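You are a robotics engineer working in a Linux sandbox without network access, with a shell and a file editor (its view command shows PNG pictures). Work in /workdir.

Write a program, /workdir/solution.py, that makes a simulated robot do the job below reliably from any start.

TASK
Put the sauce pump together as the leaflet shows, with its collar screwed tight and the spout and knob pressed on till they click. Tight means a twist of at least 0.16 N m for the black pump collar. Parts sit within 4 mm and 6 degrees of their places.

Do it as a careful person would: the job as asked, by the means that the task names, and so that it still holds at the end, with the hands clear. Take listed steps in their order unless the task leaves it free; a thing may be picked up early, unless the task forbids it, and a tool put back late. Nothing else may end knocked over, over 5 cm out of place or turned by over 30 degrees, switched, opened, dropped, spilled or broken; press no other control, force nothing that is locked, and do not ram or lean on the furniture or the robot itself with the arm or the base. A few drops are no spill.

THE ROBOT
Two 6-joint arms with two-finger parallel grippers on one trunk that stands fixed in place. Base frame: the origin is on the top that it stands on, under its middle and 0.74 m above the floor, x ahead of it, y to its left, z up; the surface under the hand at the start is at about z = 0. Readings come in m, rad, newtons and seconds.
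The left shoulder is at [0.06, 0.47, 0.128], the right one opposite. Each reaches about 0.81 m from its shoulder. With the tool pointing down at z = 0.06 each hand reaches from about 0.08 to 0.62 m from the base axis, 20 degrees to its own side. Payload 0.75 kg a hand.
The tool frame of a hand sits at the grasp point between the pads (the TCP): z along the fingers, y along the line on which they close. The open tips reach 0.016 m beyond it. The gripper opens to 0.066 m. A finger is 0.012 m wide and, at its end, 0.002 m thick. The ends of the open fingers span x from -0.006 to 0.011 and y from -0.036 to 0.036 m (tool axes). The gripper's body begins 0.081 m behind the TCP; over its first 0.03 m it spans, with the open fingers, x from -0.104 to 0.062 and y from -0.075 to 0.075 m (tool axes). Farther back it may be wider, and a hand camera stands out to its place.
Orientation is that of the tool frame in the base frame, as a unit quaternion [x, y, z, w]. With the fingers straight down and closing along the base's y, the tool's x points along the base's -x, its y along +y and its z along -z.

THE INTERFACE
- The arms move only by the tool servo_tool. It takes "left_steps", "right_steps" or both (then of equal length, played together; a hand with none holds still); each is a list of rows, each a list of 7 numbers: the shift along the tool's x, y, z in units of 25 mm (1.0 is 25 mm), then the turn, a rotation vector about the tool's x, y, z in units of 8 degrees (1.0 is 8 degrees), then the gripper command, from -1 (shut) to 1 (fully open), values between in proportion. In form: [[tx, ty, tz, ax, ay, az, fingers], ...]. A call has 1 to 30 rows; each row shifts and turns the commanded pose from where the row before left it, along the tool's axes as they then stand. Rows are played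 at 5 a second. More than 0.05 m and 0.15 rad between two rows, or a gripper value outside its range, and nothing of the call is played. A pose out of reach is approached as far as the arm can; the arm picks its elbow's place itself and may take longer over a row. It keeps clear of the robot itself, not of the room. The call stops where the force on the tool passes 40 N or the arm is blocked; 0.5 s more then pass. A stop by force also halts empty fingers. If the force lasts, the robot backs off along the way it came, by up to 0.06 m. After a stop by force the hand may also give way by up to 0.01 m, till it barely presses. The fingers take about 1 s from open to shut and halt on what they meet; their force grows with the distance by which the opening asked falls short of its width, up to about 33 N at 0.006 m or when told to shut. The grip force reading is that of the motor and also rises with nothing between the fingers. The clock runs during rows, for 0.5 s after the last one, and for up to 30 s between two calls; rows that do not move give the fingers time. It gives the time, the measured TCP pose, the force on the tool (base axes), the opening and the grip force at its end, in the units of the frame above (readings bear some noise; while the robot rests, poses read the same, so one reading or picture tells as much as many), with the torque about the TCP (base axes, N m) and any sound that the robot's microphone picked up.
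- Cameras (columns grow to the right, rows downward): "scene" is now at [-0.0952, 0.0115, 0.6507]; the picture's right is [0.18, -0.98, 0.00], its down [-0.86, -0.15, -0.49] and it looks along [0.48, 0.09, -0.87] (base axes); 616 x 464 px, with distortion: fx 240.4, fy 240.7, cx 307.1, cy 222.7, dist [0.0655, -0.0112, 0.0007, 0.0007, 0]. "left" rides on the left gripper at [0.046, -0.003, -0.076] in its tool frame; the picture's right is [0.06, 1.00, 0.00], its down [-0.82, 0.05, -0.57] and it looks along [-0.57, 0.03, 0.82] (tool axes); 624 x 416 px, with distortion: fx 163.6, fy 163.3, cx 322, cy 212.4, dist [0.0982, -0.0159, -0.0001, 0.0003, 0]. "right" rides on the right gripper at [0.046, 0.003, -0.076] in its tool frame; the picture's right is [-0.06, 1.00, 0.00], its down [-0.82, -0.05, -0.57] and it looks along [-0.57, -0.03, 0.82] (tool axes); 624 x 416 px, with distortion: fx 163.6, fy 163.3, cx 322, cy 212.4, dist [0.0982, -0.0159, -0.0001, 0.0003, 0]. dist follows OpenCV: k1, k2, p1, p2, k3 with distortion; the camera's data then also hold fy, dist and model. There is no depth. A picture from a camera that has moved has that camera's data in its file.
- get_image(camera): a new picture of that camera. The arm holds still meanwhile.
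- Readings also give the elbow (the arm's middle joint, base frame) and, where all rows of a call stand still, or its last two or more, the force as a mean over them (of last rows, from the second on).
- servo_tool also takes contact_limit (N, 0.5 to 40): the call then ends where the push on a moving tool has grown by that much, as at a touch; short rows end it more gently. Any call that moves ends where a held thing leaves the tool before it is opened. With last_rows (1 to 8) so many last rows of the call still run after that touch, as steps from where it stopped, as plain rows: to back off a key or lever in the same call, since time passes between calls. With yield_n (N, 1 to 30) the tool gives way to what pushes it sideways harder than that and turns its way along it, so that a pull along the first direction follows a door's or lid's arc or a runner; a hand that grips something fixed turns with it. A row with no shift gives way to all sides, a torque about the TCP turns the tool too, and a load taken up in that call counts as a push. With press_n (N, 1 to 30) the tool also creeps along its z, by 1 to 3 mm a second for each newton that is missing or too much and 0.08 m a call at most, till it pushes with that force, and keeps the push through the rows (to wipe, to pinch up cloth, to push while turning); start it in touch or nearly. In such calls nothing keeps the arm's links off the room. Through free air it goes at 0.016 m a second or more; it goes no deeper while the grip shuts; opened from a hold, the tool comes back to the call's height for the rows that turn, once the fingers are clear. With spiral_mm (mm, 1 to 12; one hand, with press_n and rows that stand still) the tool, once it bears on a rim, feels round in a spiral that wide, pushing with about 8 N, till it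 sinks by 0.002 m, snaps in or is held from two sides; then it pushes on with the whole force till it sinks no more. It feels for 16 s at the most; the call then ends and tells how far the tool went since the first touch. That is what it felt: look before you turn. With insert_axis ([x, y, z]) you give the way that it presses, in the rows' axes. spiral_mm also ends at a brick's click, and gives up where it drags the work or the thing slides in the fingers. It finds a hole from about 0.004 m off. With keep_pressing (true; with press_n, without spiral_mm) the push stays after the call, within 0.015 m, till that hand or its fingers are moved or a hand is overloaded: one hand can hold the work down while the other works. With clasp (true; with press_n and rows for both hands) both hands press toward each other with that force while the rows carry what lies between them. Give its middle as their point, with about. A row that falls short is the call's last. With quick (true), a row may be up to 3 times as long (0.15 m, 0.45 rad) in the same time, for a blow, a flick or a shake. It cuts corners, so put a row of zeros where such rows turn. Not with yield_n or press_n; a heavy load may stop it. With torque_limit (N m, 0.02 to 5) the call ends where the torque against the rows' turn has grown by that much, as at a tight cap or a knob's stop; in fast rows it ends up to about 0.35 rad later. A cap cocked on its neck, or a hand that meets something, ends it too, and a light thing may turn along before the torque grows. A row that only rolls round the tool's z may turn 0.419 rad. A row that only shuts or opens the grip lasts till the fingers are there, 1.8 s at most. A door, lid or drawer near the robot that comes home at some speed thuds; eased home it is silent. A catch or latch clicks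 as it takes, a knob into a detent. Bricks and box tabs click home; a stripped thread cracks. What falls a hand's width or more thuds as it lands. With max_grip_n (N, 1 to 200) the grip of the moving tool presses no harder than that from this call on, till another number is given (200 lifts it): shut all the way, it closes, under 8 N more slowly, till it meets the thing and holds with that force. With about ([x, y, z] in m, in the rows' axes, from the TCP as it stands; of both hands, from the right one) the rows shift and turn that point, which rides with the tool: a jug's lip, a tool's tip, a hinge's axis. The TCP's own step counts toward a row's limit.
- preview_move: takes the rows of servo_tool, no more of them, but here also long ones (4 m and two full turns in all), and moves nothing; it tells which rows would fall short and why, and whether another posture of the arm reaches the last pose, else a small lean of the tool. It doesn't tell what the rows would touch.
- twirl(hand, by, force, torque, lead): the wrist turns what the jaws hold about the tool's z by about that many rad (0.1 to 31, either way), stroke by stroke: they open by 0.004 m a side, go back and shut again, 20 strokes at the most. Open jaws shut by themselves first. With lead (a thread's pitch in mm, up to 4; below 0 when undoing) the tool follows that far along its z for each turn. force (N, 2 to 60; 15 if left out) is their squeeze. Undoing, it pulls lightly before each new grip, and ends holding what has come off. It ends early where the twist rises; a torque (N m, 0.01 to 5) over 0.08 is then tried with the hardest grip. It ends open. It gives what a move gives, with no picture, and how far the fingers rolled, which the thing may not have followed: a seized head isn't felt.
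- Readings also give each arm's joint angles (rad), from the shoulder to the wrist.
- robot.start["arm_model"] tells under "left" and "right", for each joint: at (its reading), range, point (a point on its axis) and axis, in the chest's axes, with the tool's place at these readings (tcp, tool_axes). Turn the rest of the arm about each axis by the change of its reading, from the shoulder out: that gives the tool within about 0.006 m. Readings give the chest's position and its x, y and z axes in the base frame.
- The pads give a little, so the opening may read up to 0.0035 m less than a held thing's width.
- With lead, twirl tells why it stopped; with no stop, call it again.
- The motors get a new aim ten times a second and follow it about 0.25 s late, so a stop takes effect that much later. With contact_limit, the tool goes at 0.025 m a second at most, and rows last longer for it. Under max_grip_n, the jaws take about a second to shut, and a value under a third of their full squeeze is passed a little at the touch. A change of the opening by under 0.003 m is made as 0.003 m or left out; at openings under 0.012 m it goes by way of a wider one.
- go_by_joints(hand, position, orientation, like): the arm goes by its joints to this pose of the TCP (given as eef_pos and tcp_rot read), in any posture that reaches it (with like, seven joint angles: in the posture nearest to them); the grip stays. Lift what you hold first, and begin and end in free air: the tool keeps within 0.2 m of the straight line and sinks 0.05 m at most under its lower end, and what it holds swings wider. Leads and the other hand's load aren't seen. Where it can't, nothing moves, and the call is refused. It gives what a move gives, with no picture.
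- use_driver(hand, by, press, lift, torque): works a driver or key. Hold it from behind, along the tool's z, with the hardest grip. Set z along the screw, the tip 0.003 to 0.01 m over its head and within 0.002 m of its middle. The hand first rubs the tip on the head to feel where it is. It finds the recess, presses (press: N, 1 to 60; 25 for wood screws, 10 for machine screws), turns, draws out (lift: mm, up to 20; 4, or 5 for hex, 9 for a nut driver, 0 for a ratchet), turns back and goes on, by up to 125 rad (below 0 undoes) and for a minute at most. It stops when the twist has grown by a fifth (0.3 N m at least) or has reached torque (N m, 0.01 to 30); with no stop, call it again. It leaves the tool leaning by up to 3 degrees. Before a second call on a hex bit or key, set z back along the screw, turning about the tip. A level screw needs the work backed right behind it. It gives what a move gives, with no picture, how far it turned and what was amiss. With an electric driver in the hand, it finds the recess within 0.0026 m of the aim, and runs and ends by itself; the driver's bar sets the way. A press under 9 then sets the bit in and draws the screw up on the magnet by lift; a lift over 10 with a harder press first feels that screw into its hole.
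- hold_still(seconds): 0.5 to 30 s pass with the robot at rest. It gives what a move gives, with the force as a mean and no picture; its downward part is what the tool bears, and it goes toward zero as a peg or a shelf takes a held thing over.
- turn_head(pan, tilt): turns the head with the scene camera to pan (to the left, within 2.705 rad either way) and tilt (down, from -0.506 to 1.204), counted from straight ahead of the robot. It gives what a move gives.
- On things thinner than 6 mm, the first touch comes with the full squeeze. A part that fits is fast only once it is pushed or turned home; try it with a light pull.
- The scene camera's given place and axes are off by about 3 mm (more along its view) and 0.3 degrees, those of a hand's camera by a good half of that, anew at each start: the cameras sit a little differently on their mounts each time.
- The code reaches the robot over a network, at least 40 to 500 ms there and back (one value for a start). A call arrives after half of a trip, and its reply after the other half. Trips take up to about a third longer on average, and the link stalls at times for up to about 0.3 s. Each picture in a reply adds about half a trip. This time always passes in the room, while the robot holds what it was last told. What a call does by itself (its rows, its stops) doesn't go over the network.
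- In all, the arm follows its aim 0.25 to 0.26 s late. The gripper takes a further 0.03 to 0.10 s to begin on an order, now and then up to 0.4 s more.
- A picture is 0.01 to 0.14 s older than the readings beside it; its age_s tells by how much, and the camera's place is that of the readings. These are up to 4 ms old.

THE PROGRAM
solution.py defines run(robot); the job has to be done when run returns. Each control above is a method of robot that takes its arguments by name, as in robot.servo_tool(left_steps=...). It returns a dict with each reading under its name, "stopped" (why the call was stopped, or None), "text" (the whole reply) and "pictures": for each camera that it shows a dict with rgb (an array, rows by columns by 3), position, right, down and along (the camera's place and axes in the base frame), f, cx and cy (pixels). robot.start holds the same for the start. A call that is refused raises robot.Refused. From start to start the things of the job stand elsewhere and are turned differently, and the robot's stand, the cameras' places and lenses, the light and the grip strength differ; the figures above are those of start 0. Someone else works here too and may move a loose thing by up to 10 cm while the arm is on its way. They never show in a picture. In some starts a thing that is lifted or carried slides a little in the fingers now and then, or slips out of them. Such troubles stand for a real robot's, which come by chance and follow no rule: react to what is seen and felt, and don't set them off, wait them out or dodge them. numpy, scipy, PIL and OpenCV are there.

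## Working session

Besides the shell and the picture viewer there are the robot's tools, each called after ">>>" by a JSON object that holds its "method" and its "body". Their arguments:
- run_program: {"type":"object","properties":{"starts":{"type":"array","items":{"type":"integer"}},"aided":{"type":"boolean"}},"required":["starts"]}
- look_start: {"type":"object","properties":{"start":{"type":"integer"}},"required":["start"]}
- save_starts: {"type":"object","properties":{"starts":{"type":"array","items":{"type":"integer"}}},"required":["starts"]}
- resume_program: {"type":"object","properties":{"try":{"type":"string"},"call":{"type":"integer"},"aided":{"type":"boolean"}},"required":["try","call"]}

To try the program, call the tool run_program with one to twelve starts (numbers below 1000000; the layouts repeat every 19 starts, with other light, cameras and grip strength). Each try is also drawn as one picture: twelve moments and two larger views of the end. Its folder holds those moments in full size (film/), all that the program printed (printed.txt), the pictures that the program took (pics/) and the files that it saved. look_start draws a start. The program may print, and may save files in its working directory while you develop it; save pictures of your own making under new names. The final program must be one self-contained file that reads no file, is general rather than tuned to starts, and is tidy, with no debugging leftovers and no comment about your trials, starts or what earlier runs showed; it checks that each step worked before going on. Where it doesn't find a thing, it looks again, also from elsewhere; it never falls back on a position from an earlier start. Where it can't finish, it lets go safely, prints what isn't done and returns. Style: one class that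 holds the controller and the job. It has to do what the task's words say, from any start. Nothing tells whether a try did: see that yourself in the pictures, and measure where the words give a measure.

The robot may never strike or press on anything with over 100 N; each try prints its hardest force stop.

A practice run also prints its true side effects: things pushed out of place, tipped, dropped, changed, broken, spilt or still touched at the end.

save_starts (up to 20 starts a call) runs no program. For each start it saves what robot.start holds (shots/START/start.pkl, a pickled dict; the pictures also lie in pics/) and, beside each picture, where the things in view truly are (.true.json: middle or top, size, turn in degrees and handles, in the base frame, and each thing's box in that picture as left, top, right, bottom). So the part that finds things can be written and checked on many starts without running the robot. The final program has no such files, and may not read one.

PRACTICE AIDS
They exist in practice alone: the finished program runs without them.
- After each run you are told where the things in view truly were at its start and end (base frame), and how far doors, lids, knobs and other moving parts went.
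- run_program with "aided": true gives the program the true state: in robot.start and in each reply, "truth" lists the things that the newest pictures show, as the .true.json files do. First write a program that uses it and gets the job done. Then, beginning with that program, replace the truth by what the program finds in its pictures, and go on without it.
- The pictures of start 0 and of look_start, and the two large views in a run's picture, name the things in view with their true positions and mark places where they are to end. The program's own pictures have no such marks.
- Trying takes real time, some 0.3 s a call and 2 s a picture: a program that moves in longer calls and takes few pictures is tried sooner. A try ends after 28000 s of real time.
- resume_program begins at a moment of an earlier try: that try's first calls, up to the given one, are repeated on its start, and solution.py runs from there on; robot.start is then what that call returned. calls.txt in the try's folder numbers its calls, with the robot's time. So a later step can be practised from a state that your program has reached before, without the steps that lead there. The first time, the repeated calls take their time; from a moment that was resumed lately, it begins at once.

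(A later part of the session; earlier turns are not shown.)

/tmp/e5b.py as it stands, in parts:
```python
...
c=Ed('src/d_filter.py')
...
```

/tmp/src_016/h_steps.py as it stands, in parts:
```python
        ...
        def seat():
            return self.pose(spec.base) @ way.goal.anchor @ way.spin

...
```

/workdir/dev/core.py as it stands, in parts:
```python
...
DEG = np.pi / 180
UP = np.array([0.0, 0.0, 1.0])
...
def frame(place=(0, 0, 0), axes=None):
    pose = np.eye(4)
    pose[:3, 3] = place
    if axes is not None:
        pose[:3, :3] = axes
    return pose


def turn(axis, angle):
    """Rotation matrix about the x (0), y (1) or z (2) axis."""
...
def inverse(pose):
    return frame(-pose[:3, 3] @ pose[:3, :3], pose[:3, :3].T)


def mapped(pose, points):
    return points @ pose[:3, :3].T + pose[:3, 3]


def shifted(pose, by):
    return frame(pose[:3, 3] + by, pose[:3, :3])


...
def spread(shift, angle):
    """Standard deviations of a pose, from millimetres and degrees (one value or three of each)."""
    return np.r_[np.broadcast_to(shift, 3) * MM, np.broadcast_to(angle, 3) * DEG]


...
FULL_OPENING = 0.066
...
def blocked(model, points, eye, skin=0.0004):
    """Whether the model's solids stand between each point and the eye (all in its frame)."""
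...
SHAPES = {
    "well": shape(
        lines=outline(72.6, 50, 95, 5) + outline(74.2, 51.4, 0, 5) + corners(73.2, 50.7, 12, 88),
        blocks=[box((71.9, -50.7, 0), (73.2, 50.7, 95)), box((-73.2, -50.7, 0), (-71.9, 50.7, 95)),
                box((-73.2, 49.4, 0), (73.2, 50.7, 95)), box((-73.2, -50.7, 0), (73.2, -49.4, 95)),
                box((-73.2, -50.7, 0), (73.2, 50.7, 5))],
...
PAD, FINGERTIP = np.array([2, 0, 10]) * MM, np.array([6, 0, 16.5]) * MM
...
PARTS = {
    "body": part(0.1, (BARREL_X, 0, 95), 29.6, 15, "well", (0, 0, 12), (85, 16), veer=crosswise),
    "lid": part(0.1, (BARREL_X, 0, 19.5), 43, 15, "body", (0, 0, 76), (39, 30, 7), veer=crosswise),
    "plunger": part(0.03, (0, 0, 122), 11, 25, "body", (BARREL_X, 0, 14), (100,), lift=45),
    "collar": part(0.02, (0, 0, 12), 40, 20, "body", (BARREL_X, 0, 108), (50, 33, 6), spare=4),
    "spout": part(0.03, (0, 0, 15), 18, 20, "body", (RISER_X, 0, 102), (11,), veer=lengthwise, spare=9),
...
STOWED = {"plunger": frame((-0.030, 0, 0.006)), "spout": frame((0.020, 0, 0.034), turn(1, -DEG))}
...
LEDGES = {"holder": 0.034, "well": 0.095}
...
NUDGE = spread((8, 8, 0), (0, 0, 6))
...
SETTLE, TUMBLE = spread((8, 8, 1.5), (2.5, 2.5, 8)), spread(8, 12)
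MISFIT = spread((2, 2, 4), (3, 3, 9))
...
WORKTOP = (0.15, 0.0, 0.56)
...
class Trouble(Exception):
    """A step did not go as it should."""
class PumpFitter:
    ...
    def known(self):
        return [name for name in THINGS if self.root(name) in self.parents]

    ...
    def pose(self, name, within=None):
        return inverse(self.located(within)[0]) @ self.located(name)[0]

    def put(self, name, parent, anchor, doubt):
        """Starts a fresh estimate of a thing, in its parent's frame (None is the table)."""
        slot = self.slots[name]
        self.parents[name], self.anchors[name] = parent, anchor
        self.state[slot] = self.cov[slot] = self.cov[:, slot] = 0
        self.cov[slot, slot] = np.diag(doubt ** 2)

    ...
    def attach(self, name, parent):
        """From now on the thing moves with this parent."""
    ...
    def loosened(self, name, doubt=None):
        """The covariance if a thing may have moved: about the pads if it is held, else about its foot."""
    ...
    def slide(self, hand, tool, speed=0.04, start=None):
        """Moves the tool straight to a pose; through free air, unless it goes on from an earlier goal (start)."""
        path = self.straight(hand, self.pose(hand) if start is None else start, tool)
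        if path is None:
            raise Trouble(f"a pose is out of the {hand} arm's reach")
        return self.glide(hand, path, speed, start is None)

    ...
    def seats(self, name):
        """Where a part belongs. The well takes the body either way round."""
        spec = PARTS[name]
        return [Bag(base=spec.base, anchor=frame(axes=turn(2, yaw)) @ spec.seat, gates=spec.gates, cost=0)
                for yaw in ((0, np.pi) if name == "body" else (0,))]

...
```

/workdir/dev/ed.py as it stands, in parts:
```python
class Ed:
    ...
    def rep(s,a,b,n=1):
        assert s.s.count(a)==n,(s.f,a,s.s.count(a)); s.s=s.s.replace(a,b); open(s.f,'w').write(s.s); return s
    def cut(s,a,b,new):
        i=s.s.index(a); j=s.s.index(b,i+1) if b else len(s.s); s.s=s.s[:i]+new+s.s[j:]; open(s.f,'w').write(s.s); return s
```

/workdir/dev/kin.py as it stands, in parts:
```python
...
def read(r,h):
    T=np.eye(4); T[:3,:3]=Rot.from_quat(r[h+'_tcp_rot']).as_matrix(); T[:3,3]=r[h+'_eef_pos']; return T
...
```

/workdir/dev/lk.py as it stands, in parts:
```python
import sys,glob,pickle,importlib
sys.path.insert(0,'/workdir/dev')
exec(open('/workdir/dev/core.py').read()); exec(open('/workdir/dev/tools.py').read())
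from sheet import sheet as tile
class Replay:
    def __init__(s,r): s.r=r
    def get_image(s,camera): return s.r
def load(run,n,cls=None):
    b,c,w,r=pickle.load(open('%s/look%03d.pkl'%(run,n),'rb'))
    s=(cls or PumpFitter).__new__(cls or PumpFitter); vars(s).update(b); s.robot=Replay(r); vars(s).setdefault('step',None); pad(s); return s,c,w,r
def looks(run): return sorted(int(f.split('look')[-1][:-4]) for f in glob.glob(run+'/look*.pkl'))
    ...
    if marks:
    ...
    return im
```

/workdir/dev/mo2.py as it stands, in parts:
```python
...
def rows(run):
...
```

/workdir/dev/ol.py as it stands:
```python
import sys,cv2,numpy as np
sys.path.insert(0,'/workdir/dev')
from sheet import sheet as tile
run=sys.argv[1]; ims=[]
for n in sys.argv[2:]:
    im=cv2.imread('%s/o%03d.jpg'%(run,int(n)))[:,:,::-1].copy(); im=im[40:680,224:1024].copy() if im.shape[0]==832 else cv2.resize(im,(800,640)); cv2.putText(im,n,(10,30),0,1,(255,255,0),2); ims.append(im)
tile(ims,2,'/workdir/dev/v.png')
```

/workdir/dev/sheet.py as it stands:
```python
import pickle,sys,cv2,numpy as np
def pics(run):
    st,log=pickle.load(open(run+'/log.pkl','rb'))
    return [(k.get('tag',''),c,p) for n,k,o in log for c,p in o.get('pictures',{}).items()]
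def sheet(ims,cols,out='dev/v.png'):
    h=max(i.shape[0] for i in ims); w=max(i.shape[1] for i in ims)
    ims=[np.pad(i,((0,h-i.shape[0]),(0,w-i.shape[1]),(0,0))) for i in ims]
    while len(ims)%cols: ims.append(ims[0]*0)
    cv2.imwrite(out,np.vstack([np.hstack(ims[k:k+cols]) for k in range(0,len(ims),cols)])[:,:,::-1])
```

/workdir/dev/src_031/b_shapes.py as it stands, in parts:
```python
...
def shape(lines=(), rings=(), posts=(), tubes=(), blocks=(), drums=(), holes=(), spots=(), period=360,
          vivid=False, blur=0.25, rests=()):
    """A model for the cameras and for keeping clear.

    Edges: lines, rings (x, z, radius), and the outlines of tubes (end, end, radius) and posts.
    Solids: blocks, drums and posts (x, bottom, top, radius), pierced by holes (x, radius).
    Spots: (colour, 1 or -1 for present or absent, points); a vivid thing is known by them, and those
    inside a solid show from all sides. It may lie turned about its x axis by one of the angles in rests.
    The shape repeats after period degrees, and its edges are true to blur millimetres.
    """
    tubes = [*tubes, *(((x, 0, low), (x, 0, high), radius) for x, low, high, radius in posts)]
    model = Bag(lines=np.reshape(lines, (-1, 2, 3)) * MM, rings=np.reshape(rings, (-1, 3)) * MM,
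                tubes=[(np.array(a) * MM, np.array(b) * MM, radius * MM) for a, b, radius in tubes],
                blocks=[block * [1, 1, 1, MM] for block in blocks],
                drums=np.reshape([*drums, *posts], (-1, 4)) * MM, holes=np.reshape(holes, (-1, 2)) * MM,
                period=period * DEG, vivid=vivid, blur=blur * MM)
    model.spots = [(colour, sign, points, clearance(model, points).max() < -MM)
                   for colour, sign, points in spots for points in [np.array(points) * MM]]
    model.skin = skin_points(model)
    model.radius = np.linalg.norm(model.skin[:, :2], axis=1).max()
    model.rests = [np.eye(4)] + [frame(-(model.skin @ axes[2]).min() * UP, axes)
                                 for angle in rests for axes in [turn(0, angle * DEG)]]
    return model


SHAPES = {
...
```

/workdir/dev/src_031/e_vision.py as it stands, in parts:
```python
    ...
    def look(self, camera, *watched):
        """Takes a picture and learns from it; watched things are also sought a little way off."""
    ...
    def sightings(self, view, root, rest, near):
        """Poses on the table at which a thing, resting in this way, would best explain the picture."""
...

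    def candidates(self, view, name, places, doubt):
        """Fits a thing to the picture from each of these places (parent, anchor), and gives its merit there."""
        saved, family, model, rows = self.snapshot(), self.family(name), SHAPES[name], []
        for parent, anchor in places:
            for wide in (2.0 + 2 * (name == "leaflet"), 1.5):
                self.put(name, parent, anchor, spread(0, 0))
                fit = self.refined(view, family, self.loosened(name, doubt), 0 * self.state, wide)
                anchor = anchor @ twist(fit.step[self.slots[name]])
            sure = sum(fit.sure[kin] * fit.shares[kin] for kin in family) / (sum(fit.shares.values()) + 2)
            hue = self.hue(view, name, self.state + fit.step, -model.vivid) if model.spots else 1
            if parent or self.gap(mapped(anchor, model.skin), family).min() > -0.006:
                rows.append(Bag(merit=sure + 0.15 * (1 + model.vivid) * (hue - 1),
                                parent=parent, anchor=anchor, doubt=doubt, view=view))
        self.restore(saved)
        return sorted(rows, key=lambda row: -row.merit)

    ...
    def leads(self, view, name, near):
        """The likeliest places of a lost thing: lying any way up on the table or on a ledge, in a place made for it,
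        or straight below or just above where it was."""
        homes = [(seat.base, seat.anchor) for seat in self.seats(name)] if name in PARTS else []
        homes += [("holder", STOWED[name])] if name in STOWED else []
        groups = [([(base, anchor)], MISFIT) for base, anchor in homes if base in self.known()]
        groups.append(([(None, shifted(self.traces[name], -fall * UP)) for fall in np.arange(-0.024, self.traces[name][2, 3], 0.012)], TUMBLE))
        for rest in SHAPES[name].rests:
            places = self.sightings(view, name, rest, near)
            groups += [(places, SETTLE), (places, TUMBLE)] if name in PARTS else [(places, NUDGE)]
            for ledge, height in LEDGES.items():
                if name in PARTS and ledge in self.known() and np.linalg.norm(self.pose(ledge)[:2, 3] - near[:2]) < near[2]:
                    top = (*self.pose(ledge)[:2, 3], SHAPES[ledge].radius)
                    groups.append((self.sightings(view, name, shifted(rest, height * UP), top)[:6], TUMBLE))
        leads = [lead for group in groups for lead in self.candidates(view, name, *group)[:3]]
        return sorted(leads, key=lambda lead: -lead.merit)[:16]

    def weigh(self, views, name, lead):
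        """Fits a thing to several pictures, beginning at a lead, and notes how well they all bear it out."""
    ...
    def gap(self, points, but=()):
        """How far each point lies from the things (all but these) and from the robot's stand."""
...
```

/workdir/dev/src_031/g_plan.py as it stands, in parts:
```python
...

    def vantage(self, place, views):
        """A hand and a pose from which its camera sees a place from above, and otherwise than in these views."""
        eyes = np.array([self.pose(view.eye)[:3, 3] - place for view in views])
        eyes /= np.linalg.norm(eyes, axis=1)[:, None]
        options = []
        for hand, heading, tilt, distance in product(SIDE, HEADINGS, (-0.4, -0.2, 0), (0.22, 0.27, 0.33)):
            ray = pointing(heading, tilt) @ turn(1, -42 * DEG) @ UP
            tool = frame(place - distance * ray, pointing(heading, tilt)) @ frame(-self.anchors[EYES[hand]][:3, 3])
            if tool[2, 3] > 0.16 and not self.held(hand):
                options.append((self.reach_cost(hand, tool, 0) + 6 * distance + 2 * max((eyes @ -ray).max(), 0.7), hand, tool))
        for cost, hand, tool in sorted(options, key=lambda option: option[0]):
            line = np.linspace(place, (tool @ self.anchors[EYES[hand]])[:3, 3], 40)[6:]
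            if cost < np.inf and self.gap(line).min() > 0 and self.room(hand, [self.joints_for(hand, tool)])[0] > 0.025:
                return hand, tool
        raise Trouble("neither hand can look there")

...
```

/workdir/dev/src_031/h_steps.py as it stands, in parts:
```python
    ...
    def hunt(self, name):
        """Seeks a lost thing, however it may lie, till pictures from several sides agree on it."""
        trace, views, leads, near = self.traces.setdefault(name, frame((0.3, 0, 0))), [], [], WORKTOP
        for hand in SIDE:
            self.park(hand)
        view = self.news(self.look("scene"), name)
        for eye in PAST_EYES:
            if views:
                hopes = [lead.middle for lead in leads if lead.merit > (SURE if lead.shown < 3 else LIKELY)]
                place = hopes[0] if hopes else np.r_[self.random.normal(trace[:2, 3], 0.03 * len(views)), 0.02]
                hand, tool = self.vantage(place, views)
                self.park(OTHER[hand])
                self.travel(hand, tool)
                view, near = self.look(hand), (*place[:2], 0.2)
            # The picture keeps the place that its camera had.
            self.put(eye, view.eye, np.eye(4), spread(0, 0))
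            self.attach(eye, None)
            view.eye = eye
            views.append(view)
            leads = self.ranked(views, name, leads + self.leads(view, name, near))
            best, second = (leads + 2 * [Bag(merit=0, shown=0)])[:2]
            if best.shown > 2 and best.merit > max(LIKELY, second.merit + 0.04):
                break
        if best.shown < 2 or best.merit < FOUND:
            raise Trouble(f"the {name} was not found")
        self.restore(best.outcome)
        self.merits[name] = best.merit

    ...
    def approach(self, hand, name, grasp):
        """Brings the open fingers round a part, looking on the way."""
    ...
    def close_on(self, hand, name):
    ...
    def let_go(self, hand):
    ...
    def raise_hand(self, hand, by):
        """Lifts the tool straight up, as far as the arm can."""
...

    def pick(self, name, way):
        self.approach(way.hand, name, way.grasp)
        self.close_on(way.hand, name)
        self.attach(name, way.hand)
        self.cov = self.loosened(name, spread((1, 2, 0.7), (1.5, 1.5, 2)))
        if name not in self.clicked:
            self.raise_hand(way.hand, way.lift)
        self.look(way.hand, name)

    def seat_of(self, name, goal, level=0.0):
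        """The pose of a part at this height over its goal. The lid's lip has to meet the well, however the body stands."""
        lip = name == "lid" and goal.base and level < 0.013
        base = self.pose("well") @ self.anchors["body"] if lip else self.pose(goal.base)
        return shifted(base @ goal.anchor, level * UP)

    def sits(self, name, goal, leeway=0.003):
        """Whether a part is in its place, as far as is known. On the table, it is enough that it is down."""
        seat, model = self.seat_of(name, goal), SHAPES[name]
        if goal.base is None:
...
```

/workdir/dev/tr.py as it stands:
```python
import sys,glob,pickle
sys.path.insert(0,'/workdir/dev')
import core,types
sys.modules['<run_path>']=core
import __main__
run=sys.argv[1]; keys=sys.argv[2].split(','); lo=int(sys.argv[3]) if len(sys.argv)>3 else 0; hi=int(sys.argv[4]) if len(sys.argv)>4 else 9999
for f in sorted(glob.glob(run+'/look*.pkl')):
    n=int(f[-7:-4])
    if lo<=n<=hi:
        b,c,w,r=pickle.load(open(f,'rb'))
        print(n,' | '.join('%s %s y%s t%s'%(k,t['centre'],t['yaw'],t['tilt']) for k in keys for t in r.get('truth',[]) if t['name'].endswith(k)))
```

View /workdir/runs/031_start65/film.png

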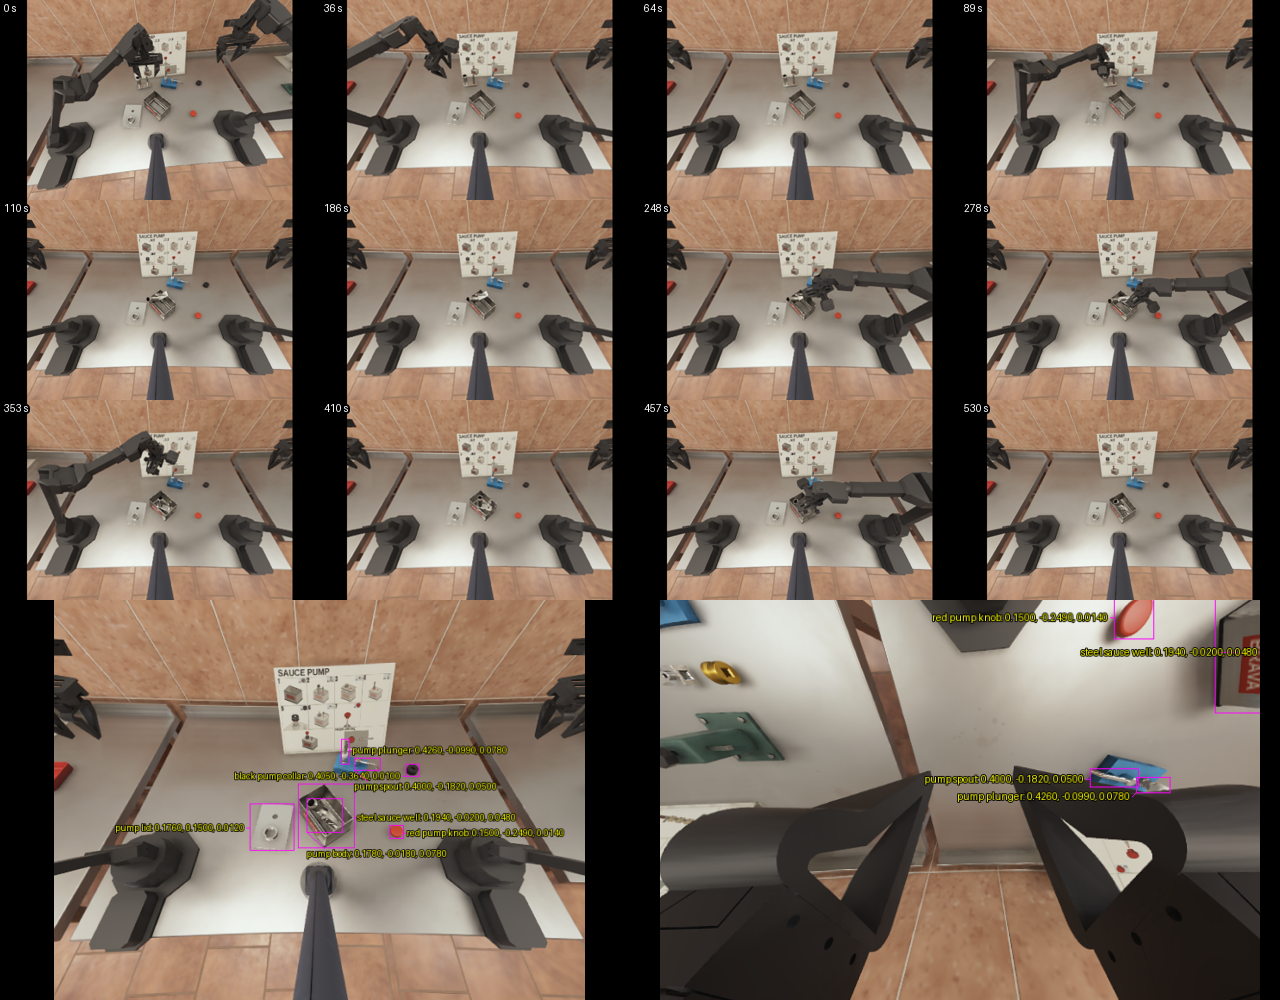

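```bash
cd /workdir && for f in $(grep -l "slipped out\|left the tool" runs/*/log.txt); do echo "== $f"; grep -n "squeeze [a-z]* 0 \|left the tool\|!! [a-z_]* Trouble('the [a-z]* has sli[dp]" $f | grep -v '!! fit\|!! deliver\|!! lower Trouble(.the [a-z]* has slipped' | grep -B1 "left the tool\|has sli" | cut -c1-110 | sed 's/  */ /g'; done 2>&1 | head -90
```

```text
== runs/019_start41/log.txt
176: 81 150 squeeze left 0 -> 43.3 33.0
178: 82 152 >> servo_tool stopped in row 6 (left hand): the held thing left the tool; the commanded pos
181: 82 152 !! raise_hand Trouble('the lid has slipped out of the fingers')
182: 82 152 !! pick Trouble('the lid has slipped out of the fingers')
214: 97 176 squeeze left 0 -> 43.3 32.4
229:101 184 !! lower Trouble('the lid has slid in the fingers')
== runs/020_start46/log.txt
182: 90 186 squeeze left 0 -> 43.7 32.9
193: 93 193 >> servo_tool stopped in row 8 (left hand): the held thing left the tool; the commanded po
196: 93 193 !! travel Trouble('the lid has slipped out of the fingers')
== runs/022_start64/log.txt
277:138 323 squeeze right 0 -> 10.8 32.7
279:139 326 >> servo_tool stopped in row 8 (right hand): the held thing left the tool; the commanded po
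282:139 326 !! raise_hand Trouble('the plunger has slipped out of the fingers')
283:139 326 !! pick Trouble('the plunger has slipped out of the fingers')
--
646:386 831 squeeze right 0 -> 17.8 33.1
657:389 838 >> servo_tool stopped in row 9 (right hand): the held thing left the tool; the commanded p
660:389 838 !! travel Trouble('the spout has slipped out of the fingers')
== runs/022_start65/log.txt
270:137 262 squeeze right 0 -> 10.7 32.6
272:138 264 >> servo_tool stopped in row 7 (right hand): the held thing left the tool; the commanded po
275:138 264 !! raise_hand Trouble('the plunger has slipped out of the fingers')
276:138 264 !! pick Trouble('the plunger has slipped out of the fingers')
309:152 286 squeeze right 0 -> 10.7 33.2
320:155 292 >> servo_tool stopped in row 7 (right hand): the held thing left the tool; the commanded p
323:155 292 !! travel Trouble('the plunger has slipped out of the fingers')
== runs/022_start67/log.txt
95: 32 99 squeeze left 0 -> 29.7 33.3
106: 35 106 >> servo_tool stopped in row 6 (left hand): the held thing left the tool; the commanded po
109: 35 106 !! travel Trouble('the body has slipped out of the fingers')
== runs/023_start3/log.txt
96: 46 106 squeeze left 0 -> 29.5 33.3
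102: 49 111 >> servo_tool stopped in row 6 (left hand): the held thing left the tool; the commanded pose i
105: 49 111 !! travel Trouble('the body has slipped out of the fingers')
== runs/031_start65/log.txt
87: 31 89 squeeze left 0 -> 29.6 32.4
98: 34 98 >> servo_tool stopped in row 17 (left hand): the held thing left the tool; the commanded po
101: 34 98 !! travel Trouble('the body has slipped out of the fingers')
```

```bash
cd /workdir && cat > dev/sd.py <<'EOF'
import sys,re,glob,numpy as np
for f in sorted(glob.glob('runs/0[123]*/log.txt')):
    last=None; out=[]
    for l in open(f):
        m=re.match(r'\s*(\d+)\s+(\d+)\s+squeeze \w+ 0 ',l)
        if m: last=np.array([2,0,10.]); t0=int(m.group(2)); ax=None
        m=re.match(r'\s*(\d+)\s+(\d+)\s+in hand (\w+) grip pt \[(.*?)\] axis \[(.*?)\] world \[\S+ \S+ (\S+)',l)
        if m and last is not None:
            p=np.array(m.group(4).split(),float)
            if np.linalg.norm(p-last)>5.5: out.append('%s@%s +%ds d=%s z=%s'%(m.group(3),m.group(1),int(m.group(2))-t0,np.round(p-last).astype(int).tolist(),m.group(6)))
            last=p
    if out: print(f[5:-8],' | '.join(out)[:260])
EOF
python3 dev/sd.py | tail -40
```

```text
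014_start4 lid@66 +21s d=[2, 0, 7] z=116.9 | spout@284 +2s d=[7, 0, 0] z=63.2
018_start9 body@54 +26s d=[7, 0, 12] z=104.1 | body@197 +281s d=[0, 1, -8] z=125.4
020_start43 spout@379 +54s d=[-6, 0, -12] z=149.9 | spout@383 +60s d=[0, 1, -9] z=162.7
020_start44 lid@105 +10s d=[1, 0, 6] z=142.3
020_start51 knob@426 +2s d=[7, 0, 3] z=31.8
021_start56 body@37 +12s d=[1, 0, 6] z=106.4
022_start63 lid@93 +10s d=[3, 0, 8] z=139.4 | collar@210 +12s d=[3, 0, 7] z=183.3
022_start68 plunger@144 +2s d=[8, 0, 12] z=38.4
026_start1 spout@461 +2s d=[-7, 0, 6] z=56.5 | spout@493 +2s d=[-10, 0, -5] z=37.8
031_start65 body@33 +2s d=[5, 0, 23] z=4.4
031_start71 plunger@134 +2s d=[6, 0, 19] z=30.0
```

```bash
cd /workdir && cat dev/h1.py | head -60; grep -n "look scene" runs/031_start65/log.txt | cut -c1-60 | head -20; python3 dev/tr.py runs/031_start65 body,well 36 130 | awk 'NR%4==1'
```

```text
"""offline: hunt on the recorded drops. usage: h1.py [name]"""
import os; os.environ['OMP_NUM_THREADS']=os.environ['OPENBLAS_NUM_THREADS']='1'
import sys; sys.path.insert(0,'/workdir/dev')
exec(open('/workdir/dev/lk.py').read())
cv2.setNumThreads(1)
def cases():
    out=[]
    for run in sorted(glob.glob('/workdir/runs/02[34]_start*')):
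        sets=json.load(open(run+'/sets.json'))
        out+=[(run,name,[sets['scene']]+ns) for name,ns in sets.items() if name!='scene' and len(ns)>=2]
    return out+[('/workdir/runs/022_start65','plunger',[159,165,168])]
def setup(case):
    run,name,ns=case; views=[]; cams=[]; truth=None
    album=[]
    for n in looks(run):
        if n<ns[0] and load(run,n)[1]=='scene':
            s,c,w,r=load(run,n); pad(s)
            if name in s.parents: s.look(c,*w); album+=s.album
    for n in ns:
        s,c,w,r=load(run,n); pad(s)
        if name in s.parents: s.lose(name)
        s.album=album; v=s.look(c); v=s.news(v,name) if c=='scene' else v; views.append(v); cams.append(s.pose(v.eye))
        truth=next((t for t in r['truth'] if NAMES.get(t['name'])==name),truth)
    for v,cam,eye in zip(views,cams,PAST_EYES): s.put(eye,None,cam,spread(.7,.15)); v.eye=eye
    return s,views,truth
def one(case):
    run,name,ns=case; s,views,truth=setup(case); leads=[]; out=['%s %s true tilt %d z %.0f'%(run.split('/')[-1],name,truth['tilt'],truth['centre'][2]/MM)]
    near=np.r_[s.traces[name][:2,3],.2]
    for k in range(len(views)):
        t=time.time(); leads+=s.leads(views[k],name,np.array(WORKTOP) if k==0 else near); t1=time.time()
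        leads=s.ranked(views[:k+1],name,leads)
        def d(l): return np.linalg.norm(mapped(l.pose,np.array(CENTRE[name]))-truth['centre'])/MM
        def ok(l): return d(l)<12 and abs(lean_of(l.pose)/DEG-truth['tilt'])<15
        out.append('   %d %s'%(k,'GOOD' if ok(leads[0]) else 'bad ')+' '.join('%s%.2f/%d(%.0fmm %.0f)'%('*'*int(ok(l)),l.merit,l.shown,d(l),lean_of(l.pose)/DEG) for l in leads[:4])+' %.0f+%.0fs'%(t1-t,time.time()-t1))
    s.restore(leads[0].outcome); ims=[crop(s,v,name,size=260) for v in views]
    return '\n'.join(out),ims+[ims[0]*0]*(4-len(ims))
if __name__=='__main__':
    from multiprocessing import Pool
    C=[c for c in cases() if len(sys.argv)<2 or c[1] in sys.argv[1:]]; C.sort(key=lambda c:c[1]); ims={}
    with Pool(2) as p:
        for c,(o,im) in zip(C,p.imap(one,C)): print(o,flush=True); ims.setdefault(c[1],[]).extend(im)
    for n,im in ims.items(): tile(im,8,'/workdir/dev/h_%s.png'%n)
11:  6    11    look scene  | err 
45: 22    64    look scene well:0.92 holder:0.88 leaflet:0.9
112: 37   103    look scene well:0.91 holder:0.88 leaflet:0.
119: 40   110     look scene well:0.91 holder:0.88 leaflet:0
208: 63   220    look scene well:0.91 leaflet:0.90 body:0.87
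270: 81   278    look scene well:0.73 holder:0.88 leaflet:0.
324: 90   313    look scene well:0.81 leaflet:0.90 body:0.85
382: 99   362    look scene well:0.83 leaflet:0.90 body:0.81
434:104   386    look scene well:0.81 leaflet:0.90 body:0.78
489:111   424    look scene well:0.70 holder:0.80 leaflet:0.
536:113   457    look scene well:0.65 leaflet:0.90 body:0.79
583:115   490    look scene well:0.63 leaflet:0.90 body:0.76
37 body [0.241, 0.017, 0.118] y-65.0 t44 | well [0.214, -0.018, 0.048] y41.0 t0
48 body [0.233, 0.012, 0.116] y-82.0 t44 | well [0.214, -0.018, 0.048] y41.0 t0
57 body [0.233, 0.012, 0.116] y-82.0 t44 | well [0.214, -0.018, 0.048] y41.0 t0
71 body [0.228, 0.01, 0.116] y-89.0 t43 | well [0.214, -0.018, 0.048] y41.0 t0
84 body [0.214, -0.001, 0.111] y-104.0 t46 | well [0.209, -0.026, 0.048] y44.0 t0
99 body [0.188, -0.029, 0.084] y-115.0 t13 | well [0.209, -0.023, 0.048] y44.0 t0
111 body [0.177, -0.018, 0.078] y-140.0 t22 | well [0.194, -0.02, 0.048] y35.0 t0
```

```bash
cd /workdir && python3 dev/ol.py runs/031_start65 40 42 45 50
```

```text
(no output)
```

View /workdir/dev/v.png

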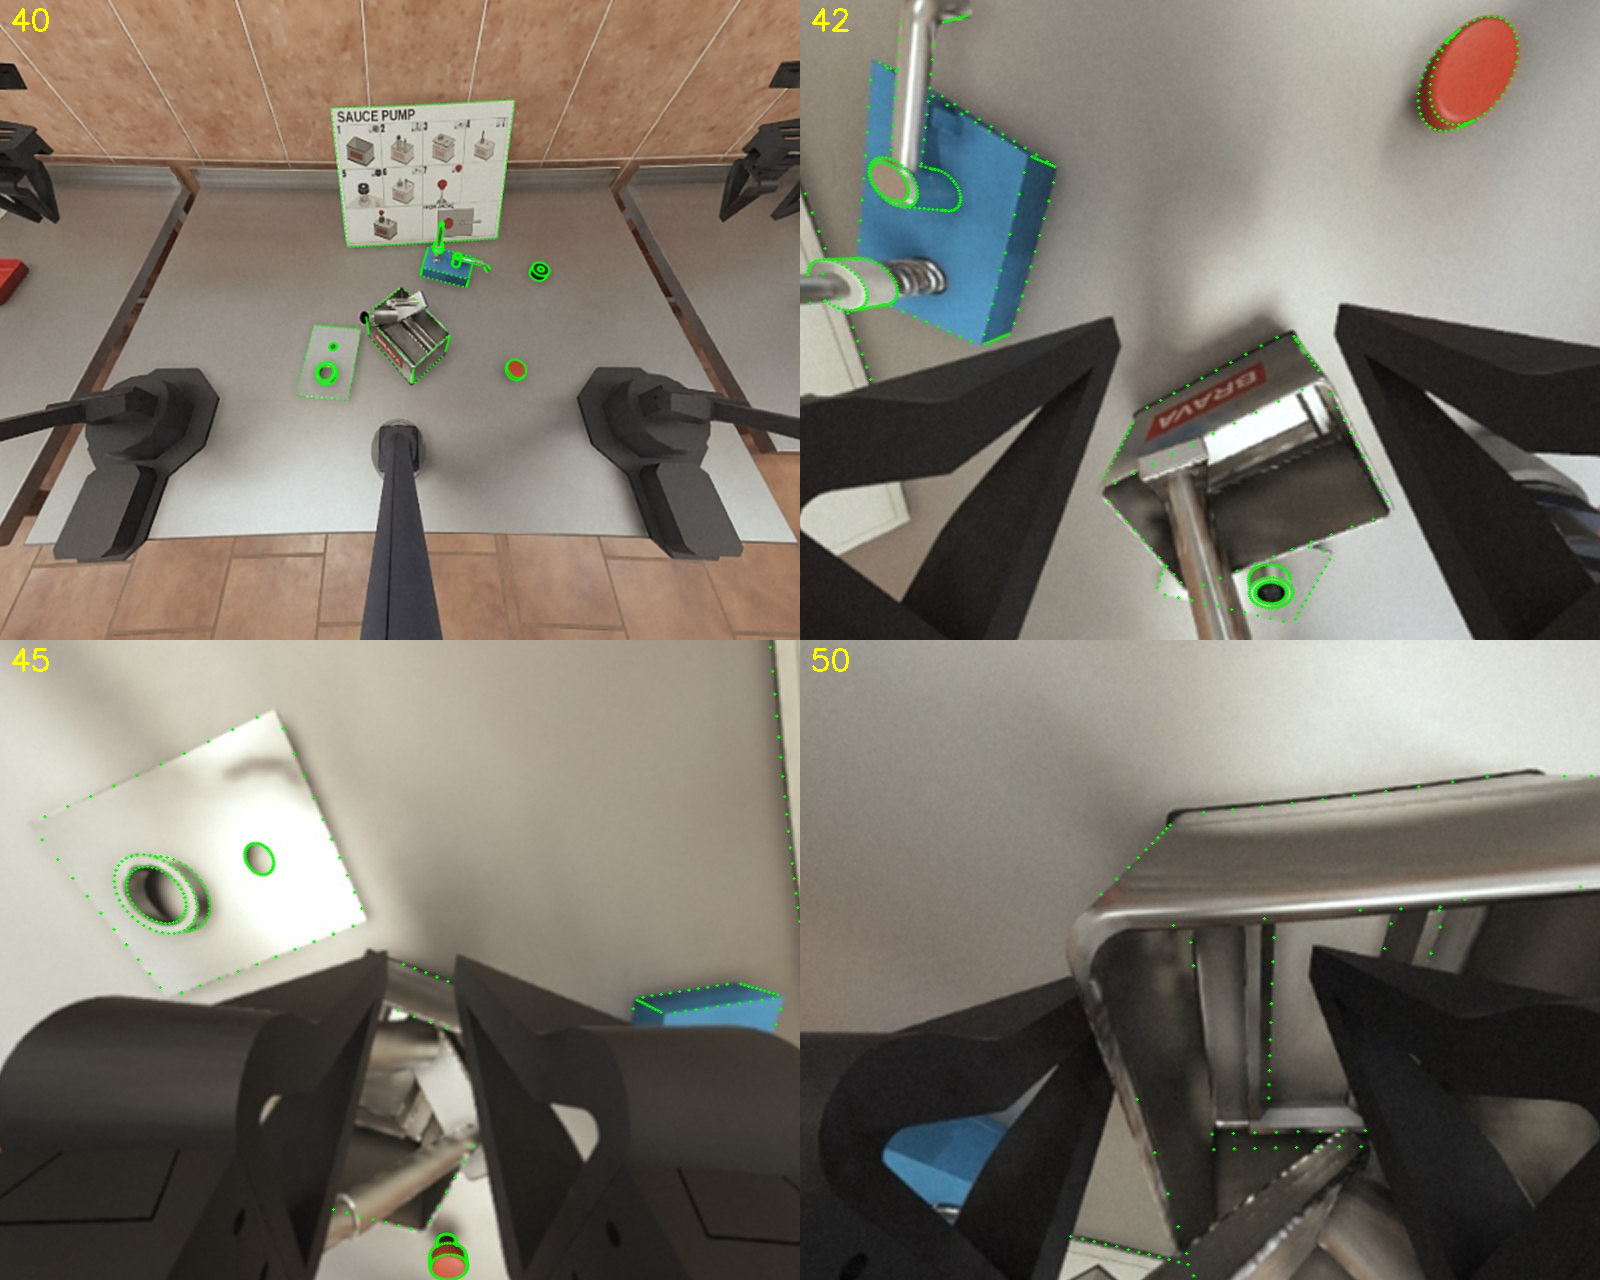

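```bash
cd /workdir && cat > /tmp/e.py <<'EOF'
exec(open('dev/ed.py').read())
Ed('src/h_steps.py').cut('''    def pick(self, name, way):''','''    def seat_of(''','''    def pick(self, name, way):
        """Grips a part and lifts it. If it slides far in the fingers, it is put back."""
        hand, parent = way.hand, self.parents[name]
        self.approach(hand, name, way.grasp)
        self.close_on(hand, name)
        before, pads = self.pose(name), mapped(self.pose(hand, name), PAD)
        self.attach(name, hand)
        self.cov = self.loosened(name, spread((1, 2, 0.7), (1.5, 1.5, 2)))
        if name not in self.clicked:
            self.raise_hand(hand, way.lift)
        self.look(hand, name)
        if np.linalg.norm(mapped(self.pose(hand, name), PAD) - pads) > 0.011:
            self.slide(hand, shifted(self.pose(hand), (before - self.pose(name))[2, 3] * UP), 0.02, self.pose(hand))
            self.put(name, parent, inverse(self.pose(parent)) @ before, SETTLE / 2)
            self.let_go(hand)
            raise Trouble(f"the {name} has slid too far in the fingers")

''').rep('''                hand, tool = self.vantage(place, views)
''','''                hand, tool = self.vantage(name, place, views)
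                self.grips[hand] = FULL_OPENING
''')
Ed('src/g_plan.py').rep('''    def vantage(self, place, views):
        """A hand and a pose from which its camera sees a place from above, and otherwise than in these views."""
''','''    def vantage(self, name, place, views):
        """A hand and a pose, well over a lost thing, from which its camera sees a place otherwise than in these views."""
''').rep('''tool[2, 3] > 0.16 and''','''tool[2, 3] > max(0.16, 0.1 + SHAPES[name].skin[:, 2].max()) and''')
Ed('src/e_vision.py').rep('''            if parent or self.gap(mapped(anchor, model.skin), family).min() > -0.006:
''','''            if parent or self.possible(name, anchor):
''').rep('''    def candidates(self,''','''    def possible(self, name, pose):
        """Whether a thing could have this pose without being sunk in others or passing through their walls."""
        skin, family = mapped(pose, SHAPES[name].skin), self.family(name)
        walled = [blocked(SHAPES[other], points, points.mean(0)).mean() for other in self.known() if other not in family
                  for points in [mapped(inverse(self.pose(other)), skin)]]
        return self.gap(skin, family).min() > -0.006 and max(walled, default=0) < 0.15

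    def candidates(self,''').rep('''        leads = [lead for group''','''        if name in PARTS and name in self.slanting(view):
            pass
        leads = [lead for group''')
EOF
python3 /tmp/e.py; grep -n "slanting" -B22 -A5 src/e_vision.py | sed -n 1,32p
```

```text
279-        trace = self.traces.get(name)
280-        rest, near = (np.eye(4), WORKTOP) if trace is None else (shifted(trace, trace[:3, 3] * [-1, -1, 0]), (*trace[:2, 3], 0.14))
281-        for found in self.candidates(view, name, self.sightings(view, name, rest, near), NUDGE)[:1]:
282-            if found.merit > max(FOUND, self.merits[name]):
283-                self.merits[name] = found.merit
284-                self.put(name, None, found.anchor, spread(0, 0))
285-                self.accept(self.refined(view, self.family(name), self.loosened(name), 0 * self.state))
286-
287-    def leads(self, view, name, near):
288-        """The likeliest places of a lost thing: lying any way up on the table or on a ledge, in a place made for it,
289-        or straight below or just above where it was."""
290-        homes = [(seat.base, seat.anchor) for seat in self.seats(name)] if name in PARTS else []
291-        homes += [("holder", STOWED[name])] if name in STOWED else []
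292-        groups = [([(base, anchor)], MISFIT) for base, anchor in homes if base in self.known()]
293-        groups.append(([(None, shifted(self.traces[name], -fall * UP)) for fall in np.arange(-0.024, self.traces[name][2, 3], 0.012)], TUMBLE))
294-        for rest in SHAPES[name].rests:
295-            places = self.sightings(view, name, rest, near)
296-            groups += [(places, SETTLE), (places, TUMBLE)] if name in PARTS else [(places, NUDGE)]
297-            for ledge, height in LEDGES.items():
298-                if name in PARTS and ledge in self.known() and np.linalg.norm(self.pose(ledge)[:2, 3] - near[:2]) < near[2]:
299-                    top = (*self.pose(ledge)[:2, 3], SHAPES[ledge].radius)
300-                    groups.append((self.sightings(view, name, shifted(rest, height * UP), top)[:6], TUMBLE))
301:        if name in PARTS and name in self.slanting(view):
302-            pass
303-        leads = [lead for group in groups for lead in self.candidates(view, name, *group)[:3]]
304-        return sorted(leads, key=lambda lead: -lead.merit)[:16]
305-
306-    def weigh(self, views, name, lead):
```

```bash
cd /workdir && cat > /tmp/e.py <<'EOF'
exec(open('dev/ed.py').read())
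Ed('src/e_vision.py').cut('''    def leads(self, view, name, near):''','''    def weigh(self,''','''    def leads(self, view, name, near):
        """The likeliest places of a lost thing: in a place made for it, straight below or just above where it was,
        lying any way up on the table or on a ledge, or (in the wide view) leaning on a ledge."""
        model, trace = SHAPES[name], self.traces[name]
        homes = [(seat.base, seat.anchor) for seat in self.seats(name)] if name in PARTS else []
        homes += [("holder", STOWED[name])] if name in STOWED else []
        groups = [([(base, anchor)], MISFIT) for base, anchor in homes if base in self.known()]
        groups.append(([(None, shifted(trace, -fall * UP)) for fall in np.arange(-0.024, trace[2, 3], 0.012)], TUMBLE))
        for rest in model.rests:
            places = self.sightings(view, name, rest, near)
            groups += [(places, SETTLE), (places, TUMBLE)] if name in PARTS else [(places, NUDGE)]
        for ledge, height in LEDGES.items():
            if name in PARTS and ledge in self.known() and np.linalg.norm(self.pose(ledge)[:2, 3] - near[:2]) < near[2]:
                top = (*self.pose(ledge)[:2, 3], SHAPES[ledge].radius + 0.02)
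                groups += [(self.sightings(view, name, shifted(rest, height * UP), top)[:6], TUMBLE) for rest in model.rests]
                groups += [([place for slant in model.slants
                             for place in self.sightings(view, name, shifted(slant, rise * UP), top)[:3]], TUMBLE)
                           for rise in np.arange(0, height, 0.03) if near is WORKTOP]
        leads = [lead for group in groups for lead in self.candidates(view, name, *group)[:3]]
        return sorted(leads, key=lambda lead: -lead.merit)[:16]

''')
Ed('src/b_shapes.py').cut('''    model.rests = [np.eye(4)]''','''    return model

''','''
    def resting(axes):
        return frame(-(model.skin @ axes[2]).min() * UP, axes)

    model.rests = [np.eye(4)] + [resting(turn(0, angle * DEG)) for angle in rests]
    model.slants = [resting(turn(0, tilt * DEG) @ turn(2, spin * DEG))
                    for tilt in (25, 50, 75) for spin in range(0, period or 1, 40)]
''')
s=open('dev/h1.py').read()
s=s.replace("[159,165,168])]","[159,165,168]),('/workdir/runs/031_start65','body',[40,42,45])]").replace("np.array(WORKTOP) if k==0","WORKTOP if k==0").replace("or c[1] in sys.argv[1:]]","or c[1] in sys.argv[1:] or c[0].split('/')[-1] in sys.argv[1:]]")
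open('dev/h1.py','w').write(s)
EOF
python3 /tmp/e.py; dev/build.sh dev/tools.py dev/dbg.py dev/x2.py; time python3 dev/h1.py 031_start65
```

```text
031_start65 body true tilt 44 z 116
   0 GOOD*0.69/1(4mm 44) 0.68/1(24mm 70) 0.67/1(16mm 51) 0.67/1(54mm 41) 50+0s
   1 bad 0.71/2(26mm 68) *0.71/2(4mm 44) 0.65/2(60mm 4) 0.63/2(42mm 37) 9+2s
   2 GOOD*0.71/3(3mm 45) 0.60/3(60mm 4) 0.60/3(19mm 70) 0.59/3(40mm 39) 8+4s
real	1m14.294s
user	1m13.943s
sys	0m0.154s
```

```bash
cd /workdir && (time python3 dev/h1.py > dev/a.txt 2>&1) 2>&1 | grep real; python3 - <<'EOF'
import re
L=open('/workdir/dev/a.txt').read().split('\n')
cur=None;rows=[]
for l in L:
    if l and l[0]!=' ': cur=[l]; rows.append(cur)
    elif l: cur.append(l)
for r in rows: print(r[0],''.join('G' if 'GOOD' in x else 'b' for x in r[1:]),r[-1][10:62], r[1].split()[-1])
EOF
```

```text
Still running in the background as job /tmp/bash_jobs.1000/419c5bde23e8 (pid 11296).
```

```bash
cat /tmp/bash_jobs.1000/419c5bde23e8/stdout | cut -c1-150
```

```text
real	16m49.873s
023_start1 body true tilt 92 z 17 GGGG 0.80/4(3mm 92) *0.69/4(8mm 93) 0.55/4(15mm 83) *0.53 54+0s
023_start2 body true tilt 92 z 17 GGGG 0.75/4(5mm 93) *0.69/4(8mm 91) *0.64/4(6mm 93) *0.57 59+0s
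023_start3 body true tilt 83 z 24 GGGG 0.84/4(3mm 84) *0.71/4(7mm 86) *0.69/4(11mm 83) 0.69 52+0s
024_start10 body true tilt 92 z 17 GGGG 0.82/4(2mm 93) *0.74/4(4mm 92) *0.72/4(8mm 93) *0.69 58+0s
024_start13 body true tilt 92 z 17 GGGG 0.82/4(2mm 90) *0.73/4(10mm 93) *0.68/4(10mm 93) *0. 51+0s
024_start5 body true tilt 9 z 65 GGGG 0.79/4(4mm 9) 0.68/4(13mm 1) 0.67/4(12mm 6) 0.65/4(1 79+0s
031_start65 body true tilt 44 z 116 GbG 0.71/3(3mm 45) 0.60/3(60mm 4) 0.60/3(19mm 70) 0.59/3 49+0s
023_start1 collar true tilt 0 z 10 bGGG 0.82/4(2mm 1) 0.69/4(2mm 177) 0.62/4(2mm 23) 0.60/4( 6+0s
023_start3 collar true tilt 0 z 10 bGGG 0.85/4(3mm 0) 0.71/4(4mm 168) 0.71/4(3mm 179) 0.69/4 7+0s
024_start10 collar true tilt 0 z 10 bbbb .74/3(199mm 10) *0.71/4(2mm 0) 0.69/3(193mm 86) 0.69 7+0s
024_start13 collar true tilt 0 z 10 bGGG 0.81/4(2mm 0) 0.77/4(2mm 174) 0.73/4(2mm 172) 0.66/4 7+0s
024_start5 collar true tilt 180 z 10 GGGG 0.84/4(3mm 179) 0.82/4(2mm 1) 0.71/4(7mm 92) 0.71/4( 7+0s
023_start1 knob true tilt 59 z 16 GGGG 0.82/4(2mm 58) 0.62/4(3mm 164) 0.60/4(7mm 6) 0.60/4( 8+0s
023_start2 knob true tilt 0 z 14 bGGG 0.79/4(1mm 2) 0.65/4(3mm 24) 0.65/4(5mm 40) 0.63/4(5 8+0s
023_start3 knob true tilt 61 z 16 GGGG 0.69/3(3mm 63) 0.69/3(2mm 45) 0.68/3(6mm 97) *0.68/3 8+0s
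024_start13 knob true tilt 98 z 20 GGGG 0.83/4(2mm 98) 0.73/4(5mm 57) 0.73/4(6mm 62) 0.71/4( 8+0s
024_start5 knob true tilt 59 z 16 GGGG 0.80/4(3mm 58) 0.68/4(1mm 166) 0.68/4(7mm 8) 0.65/4( 10+0s
023_start1 lid true tilt 0 z 12 GGGG 0.77/4(2mm 3) *0.66/4(4mm 6) 0.55/3(162mm 74) 0.51/3 38+0s
023_start2 lid true tilt 0 z 12 GGGG 0.66/4(7mm 5) *0.65/4(1mm 0) 0.44/1(343mm 51) 0.43/2 41+0s
023_start3 lid true tilt 0 z 12 bGGG 0.76/4(3mm 2) 0.61/4(63mm 0) 0.61/4(58mm 8) 0.59/4(5 37+0s
024_start10 lid true tilt 0 z 12 GGGG 0.74/4(2mm 0) 0.56/4(62mm 3) 0.47/3(369mm 46) 0.47/4 42+0s
024_start13 lid true tilt 15 z 30 GGGG 0.80/4(3mm 15) 0.59/4(18mm 3) 0.56/4(14mm 5) 0.55/4( 38+0s
024_start5 lid true tilt 0 z 12 GGGG 0.71/4(4mm 0) *0.60/4(2mm 3) 0.58/4(14mm 5) *0.57/4( 57+0s
023_start1 plunger true tilt 88 z 11 bGGG 0.73/4(1mm 87) 0.65/2(507mm 87) 0.64/2(574mm 87) 0.6 13+0s
023_start2 plunger true tilt 88 z 11 bGGG 0.76/3(1mm 88) *0.74/4(7mm 91) 0.73/2(468mm 85) 0.70 12+0s
023_start3 plunger true tilt 86 z 14 GGGG 0.74/3(4mm 86) 0.72/4(14mm 90) *0.65/3(6mm 92) 0.58/ 12+0s
024_start10 plunger true tilt 88 z 11 GGGG 0.79/4(5mm 92) *0.71/4(3mm 85) *0.68/4(5mm 91) 0.64/ 14+0s
024_start13 plunger true tilt 88 z 11 bGGG 0.81/4(1mm 90) 0.75/4(57mm 89) *0.72/4(6mm 91) *0.70 10+0s
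024_start5 plunger true tilt 0 z 72 bGGG 0.80/3(2mm 0) 0.73/2(294mm 4) 0.65/4(84mm 91) 0.57/2 19+0s
022_start65 plunger true tilt 111 z 30 bGG 0.70/3(4mm 114) 0.62/1(290mm 80) 0.59/1(284mm 91) 0. 11+0s
023_start1 spout true tilt 90 z 7 GGGG 0.77/4(2mm 89) *0.69/4(5mm 87) 0.66/4(1mm 108) 0.64/ 42+0s
023_start2 spout true tilt 90 z 7 GGGG 0.79/4(1mm 88) 0.73/4(11mm 173) 0.70/4(13mm 173) 0.6 43+0s
023_start3 spout true tilt 93 z 8 GGGG 0.72/4(5mm 92) 0.68/3(42mm 5) 0.66/3(56mm 172) 0.65/ 41+0s
024_start10 spout true tilt 89 z 23 GGGG 0.79/4(2mm 87) *0.79/4(8mm 88) 0.76/4(61mm 8) 0.75/4 42+0s
024_start13 spout true tilt 90 z 7 bbGG 0.84/3(1mm 91) 0.74/3(6mm 173) 0.73/1(385mm 5) 0.73/ 41+0s
024_start5 spout true tilt 90 z 7 bGGG 0.81/4(3mm 87) 0.71/1(342mm 3) *0.70/4(7mm 95) 0.70/ 57+0s
```

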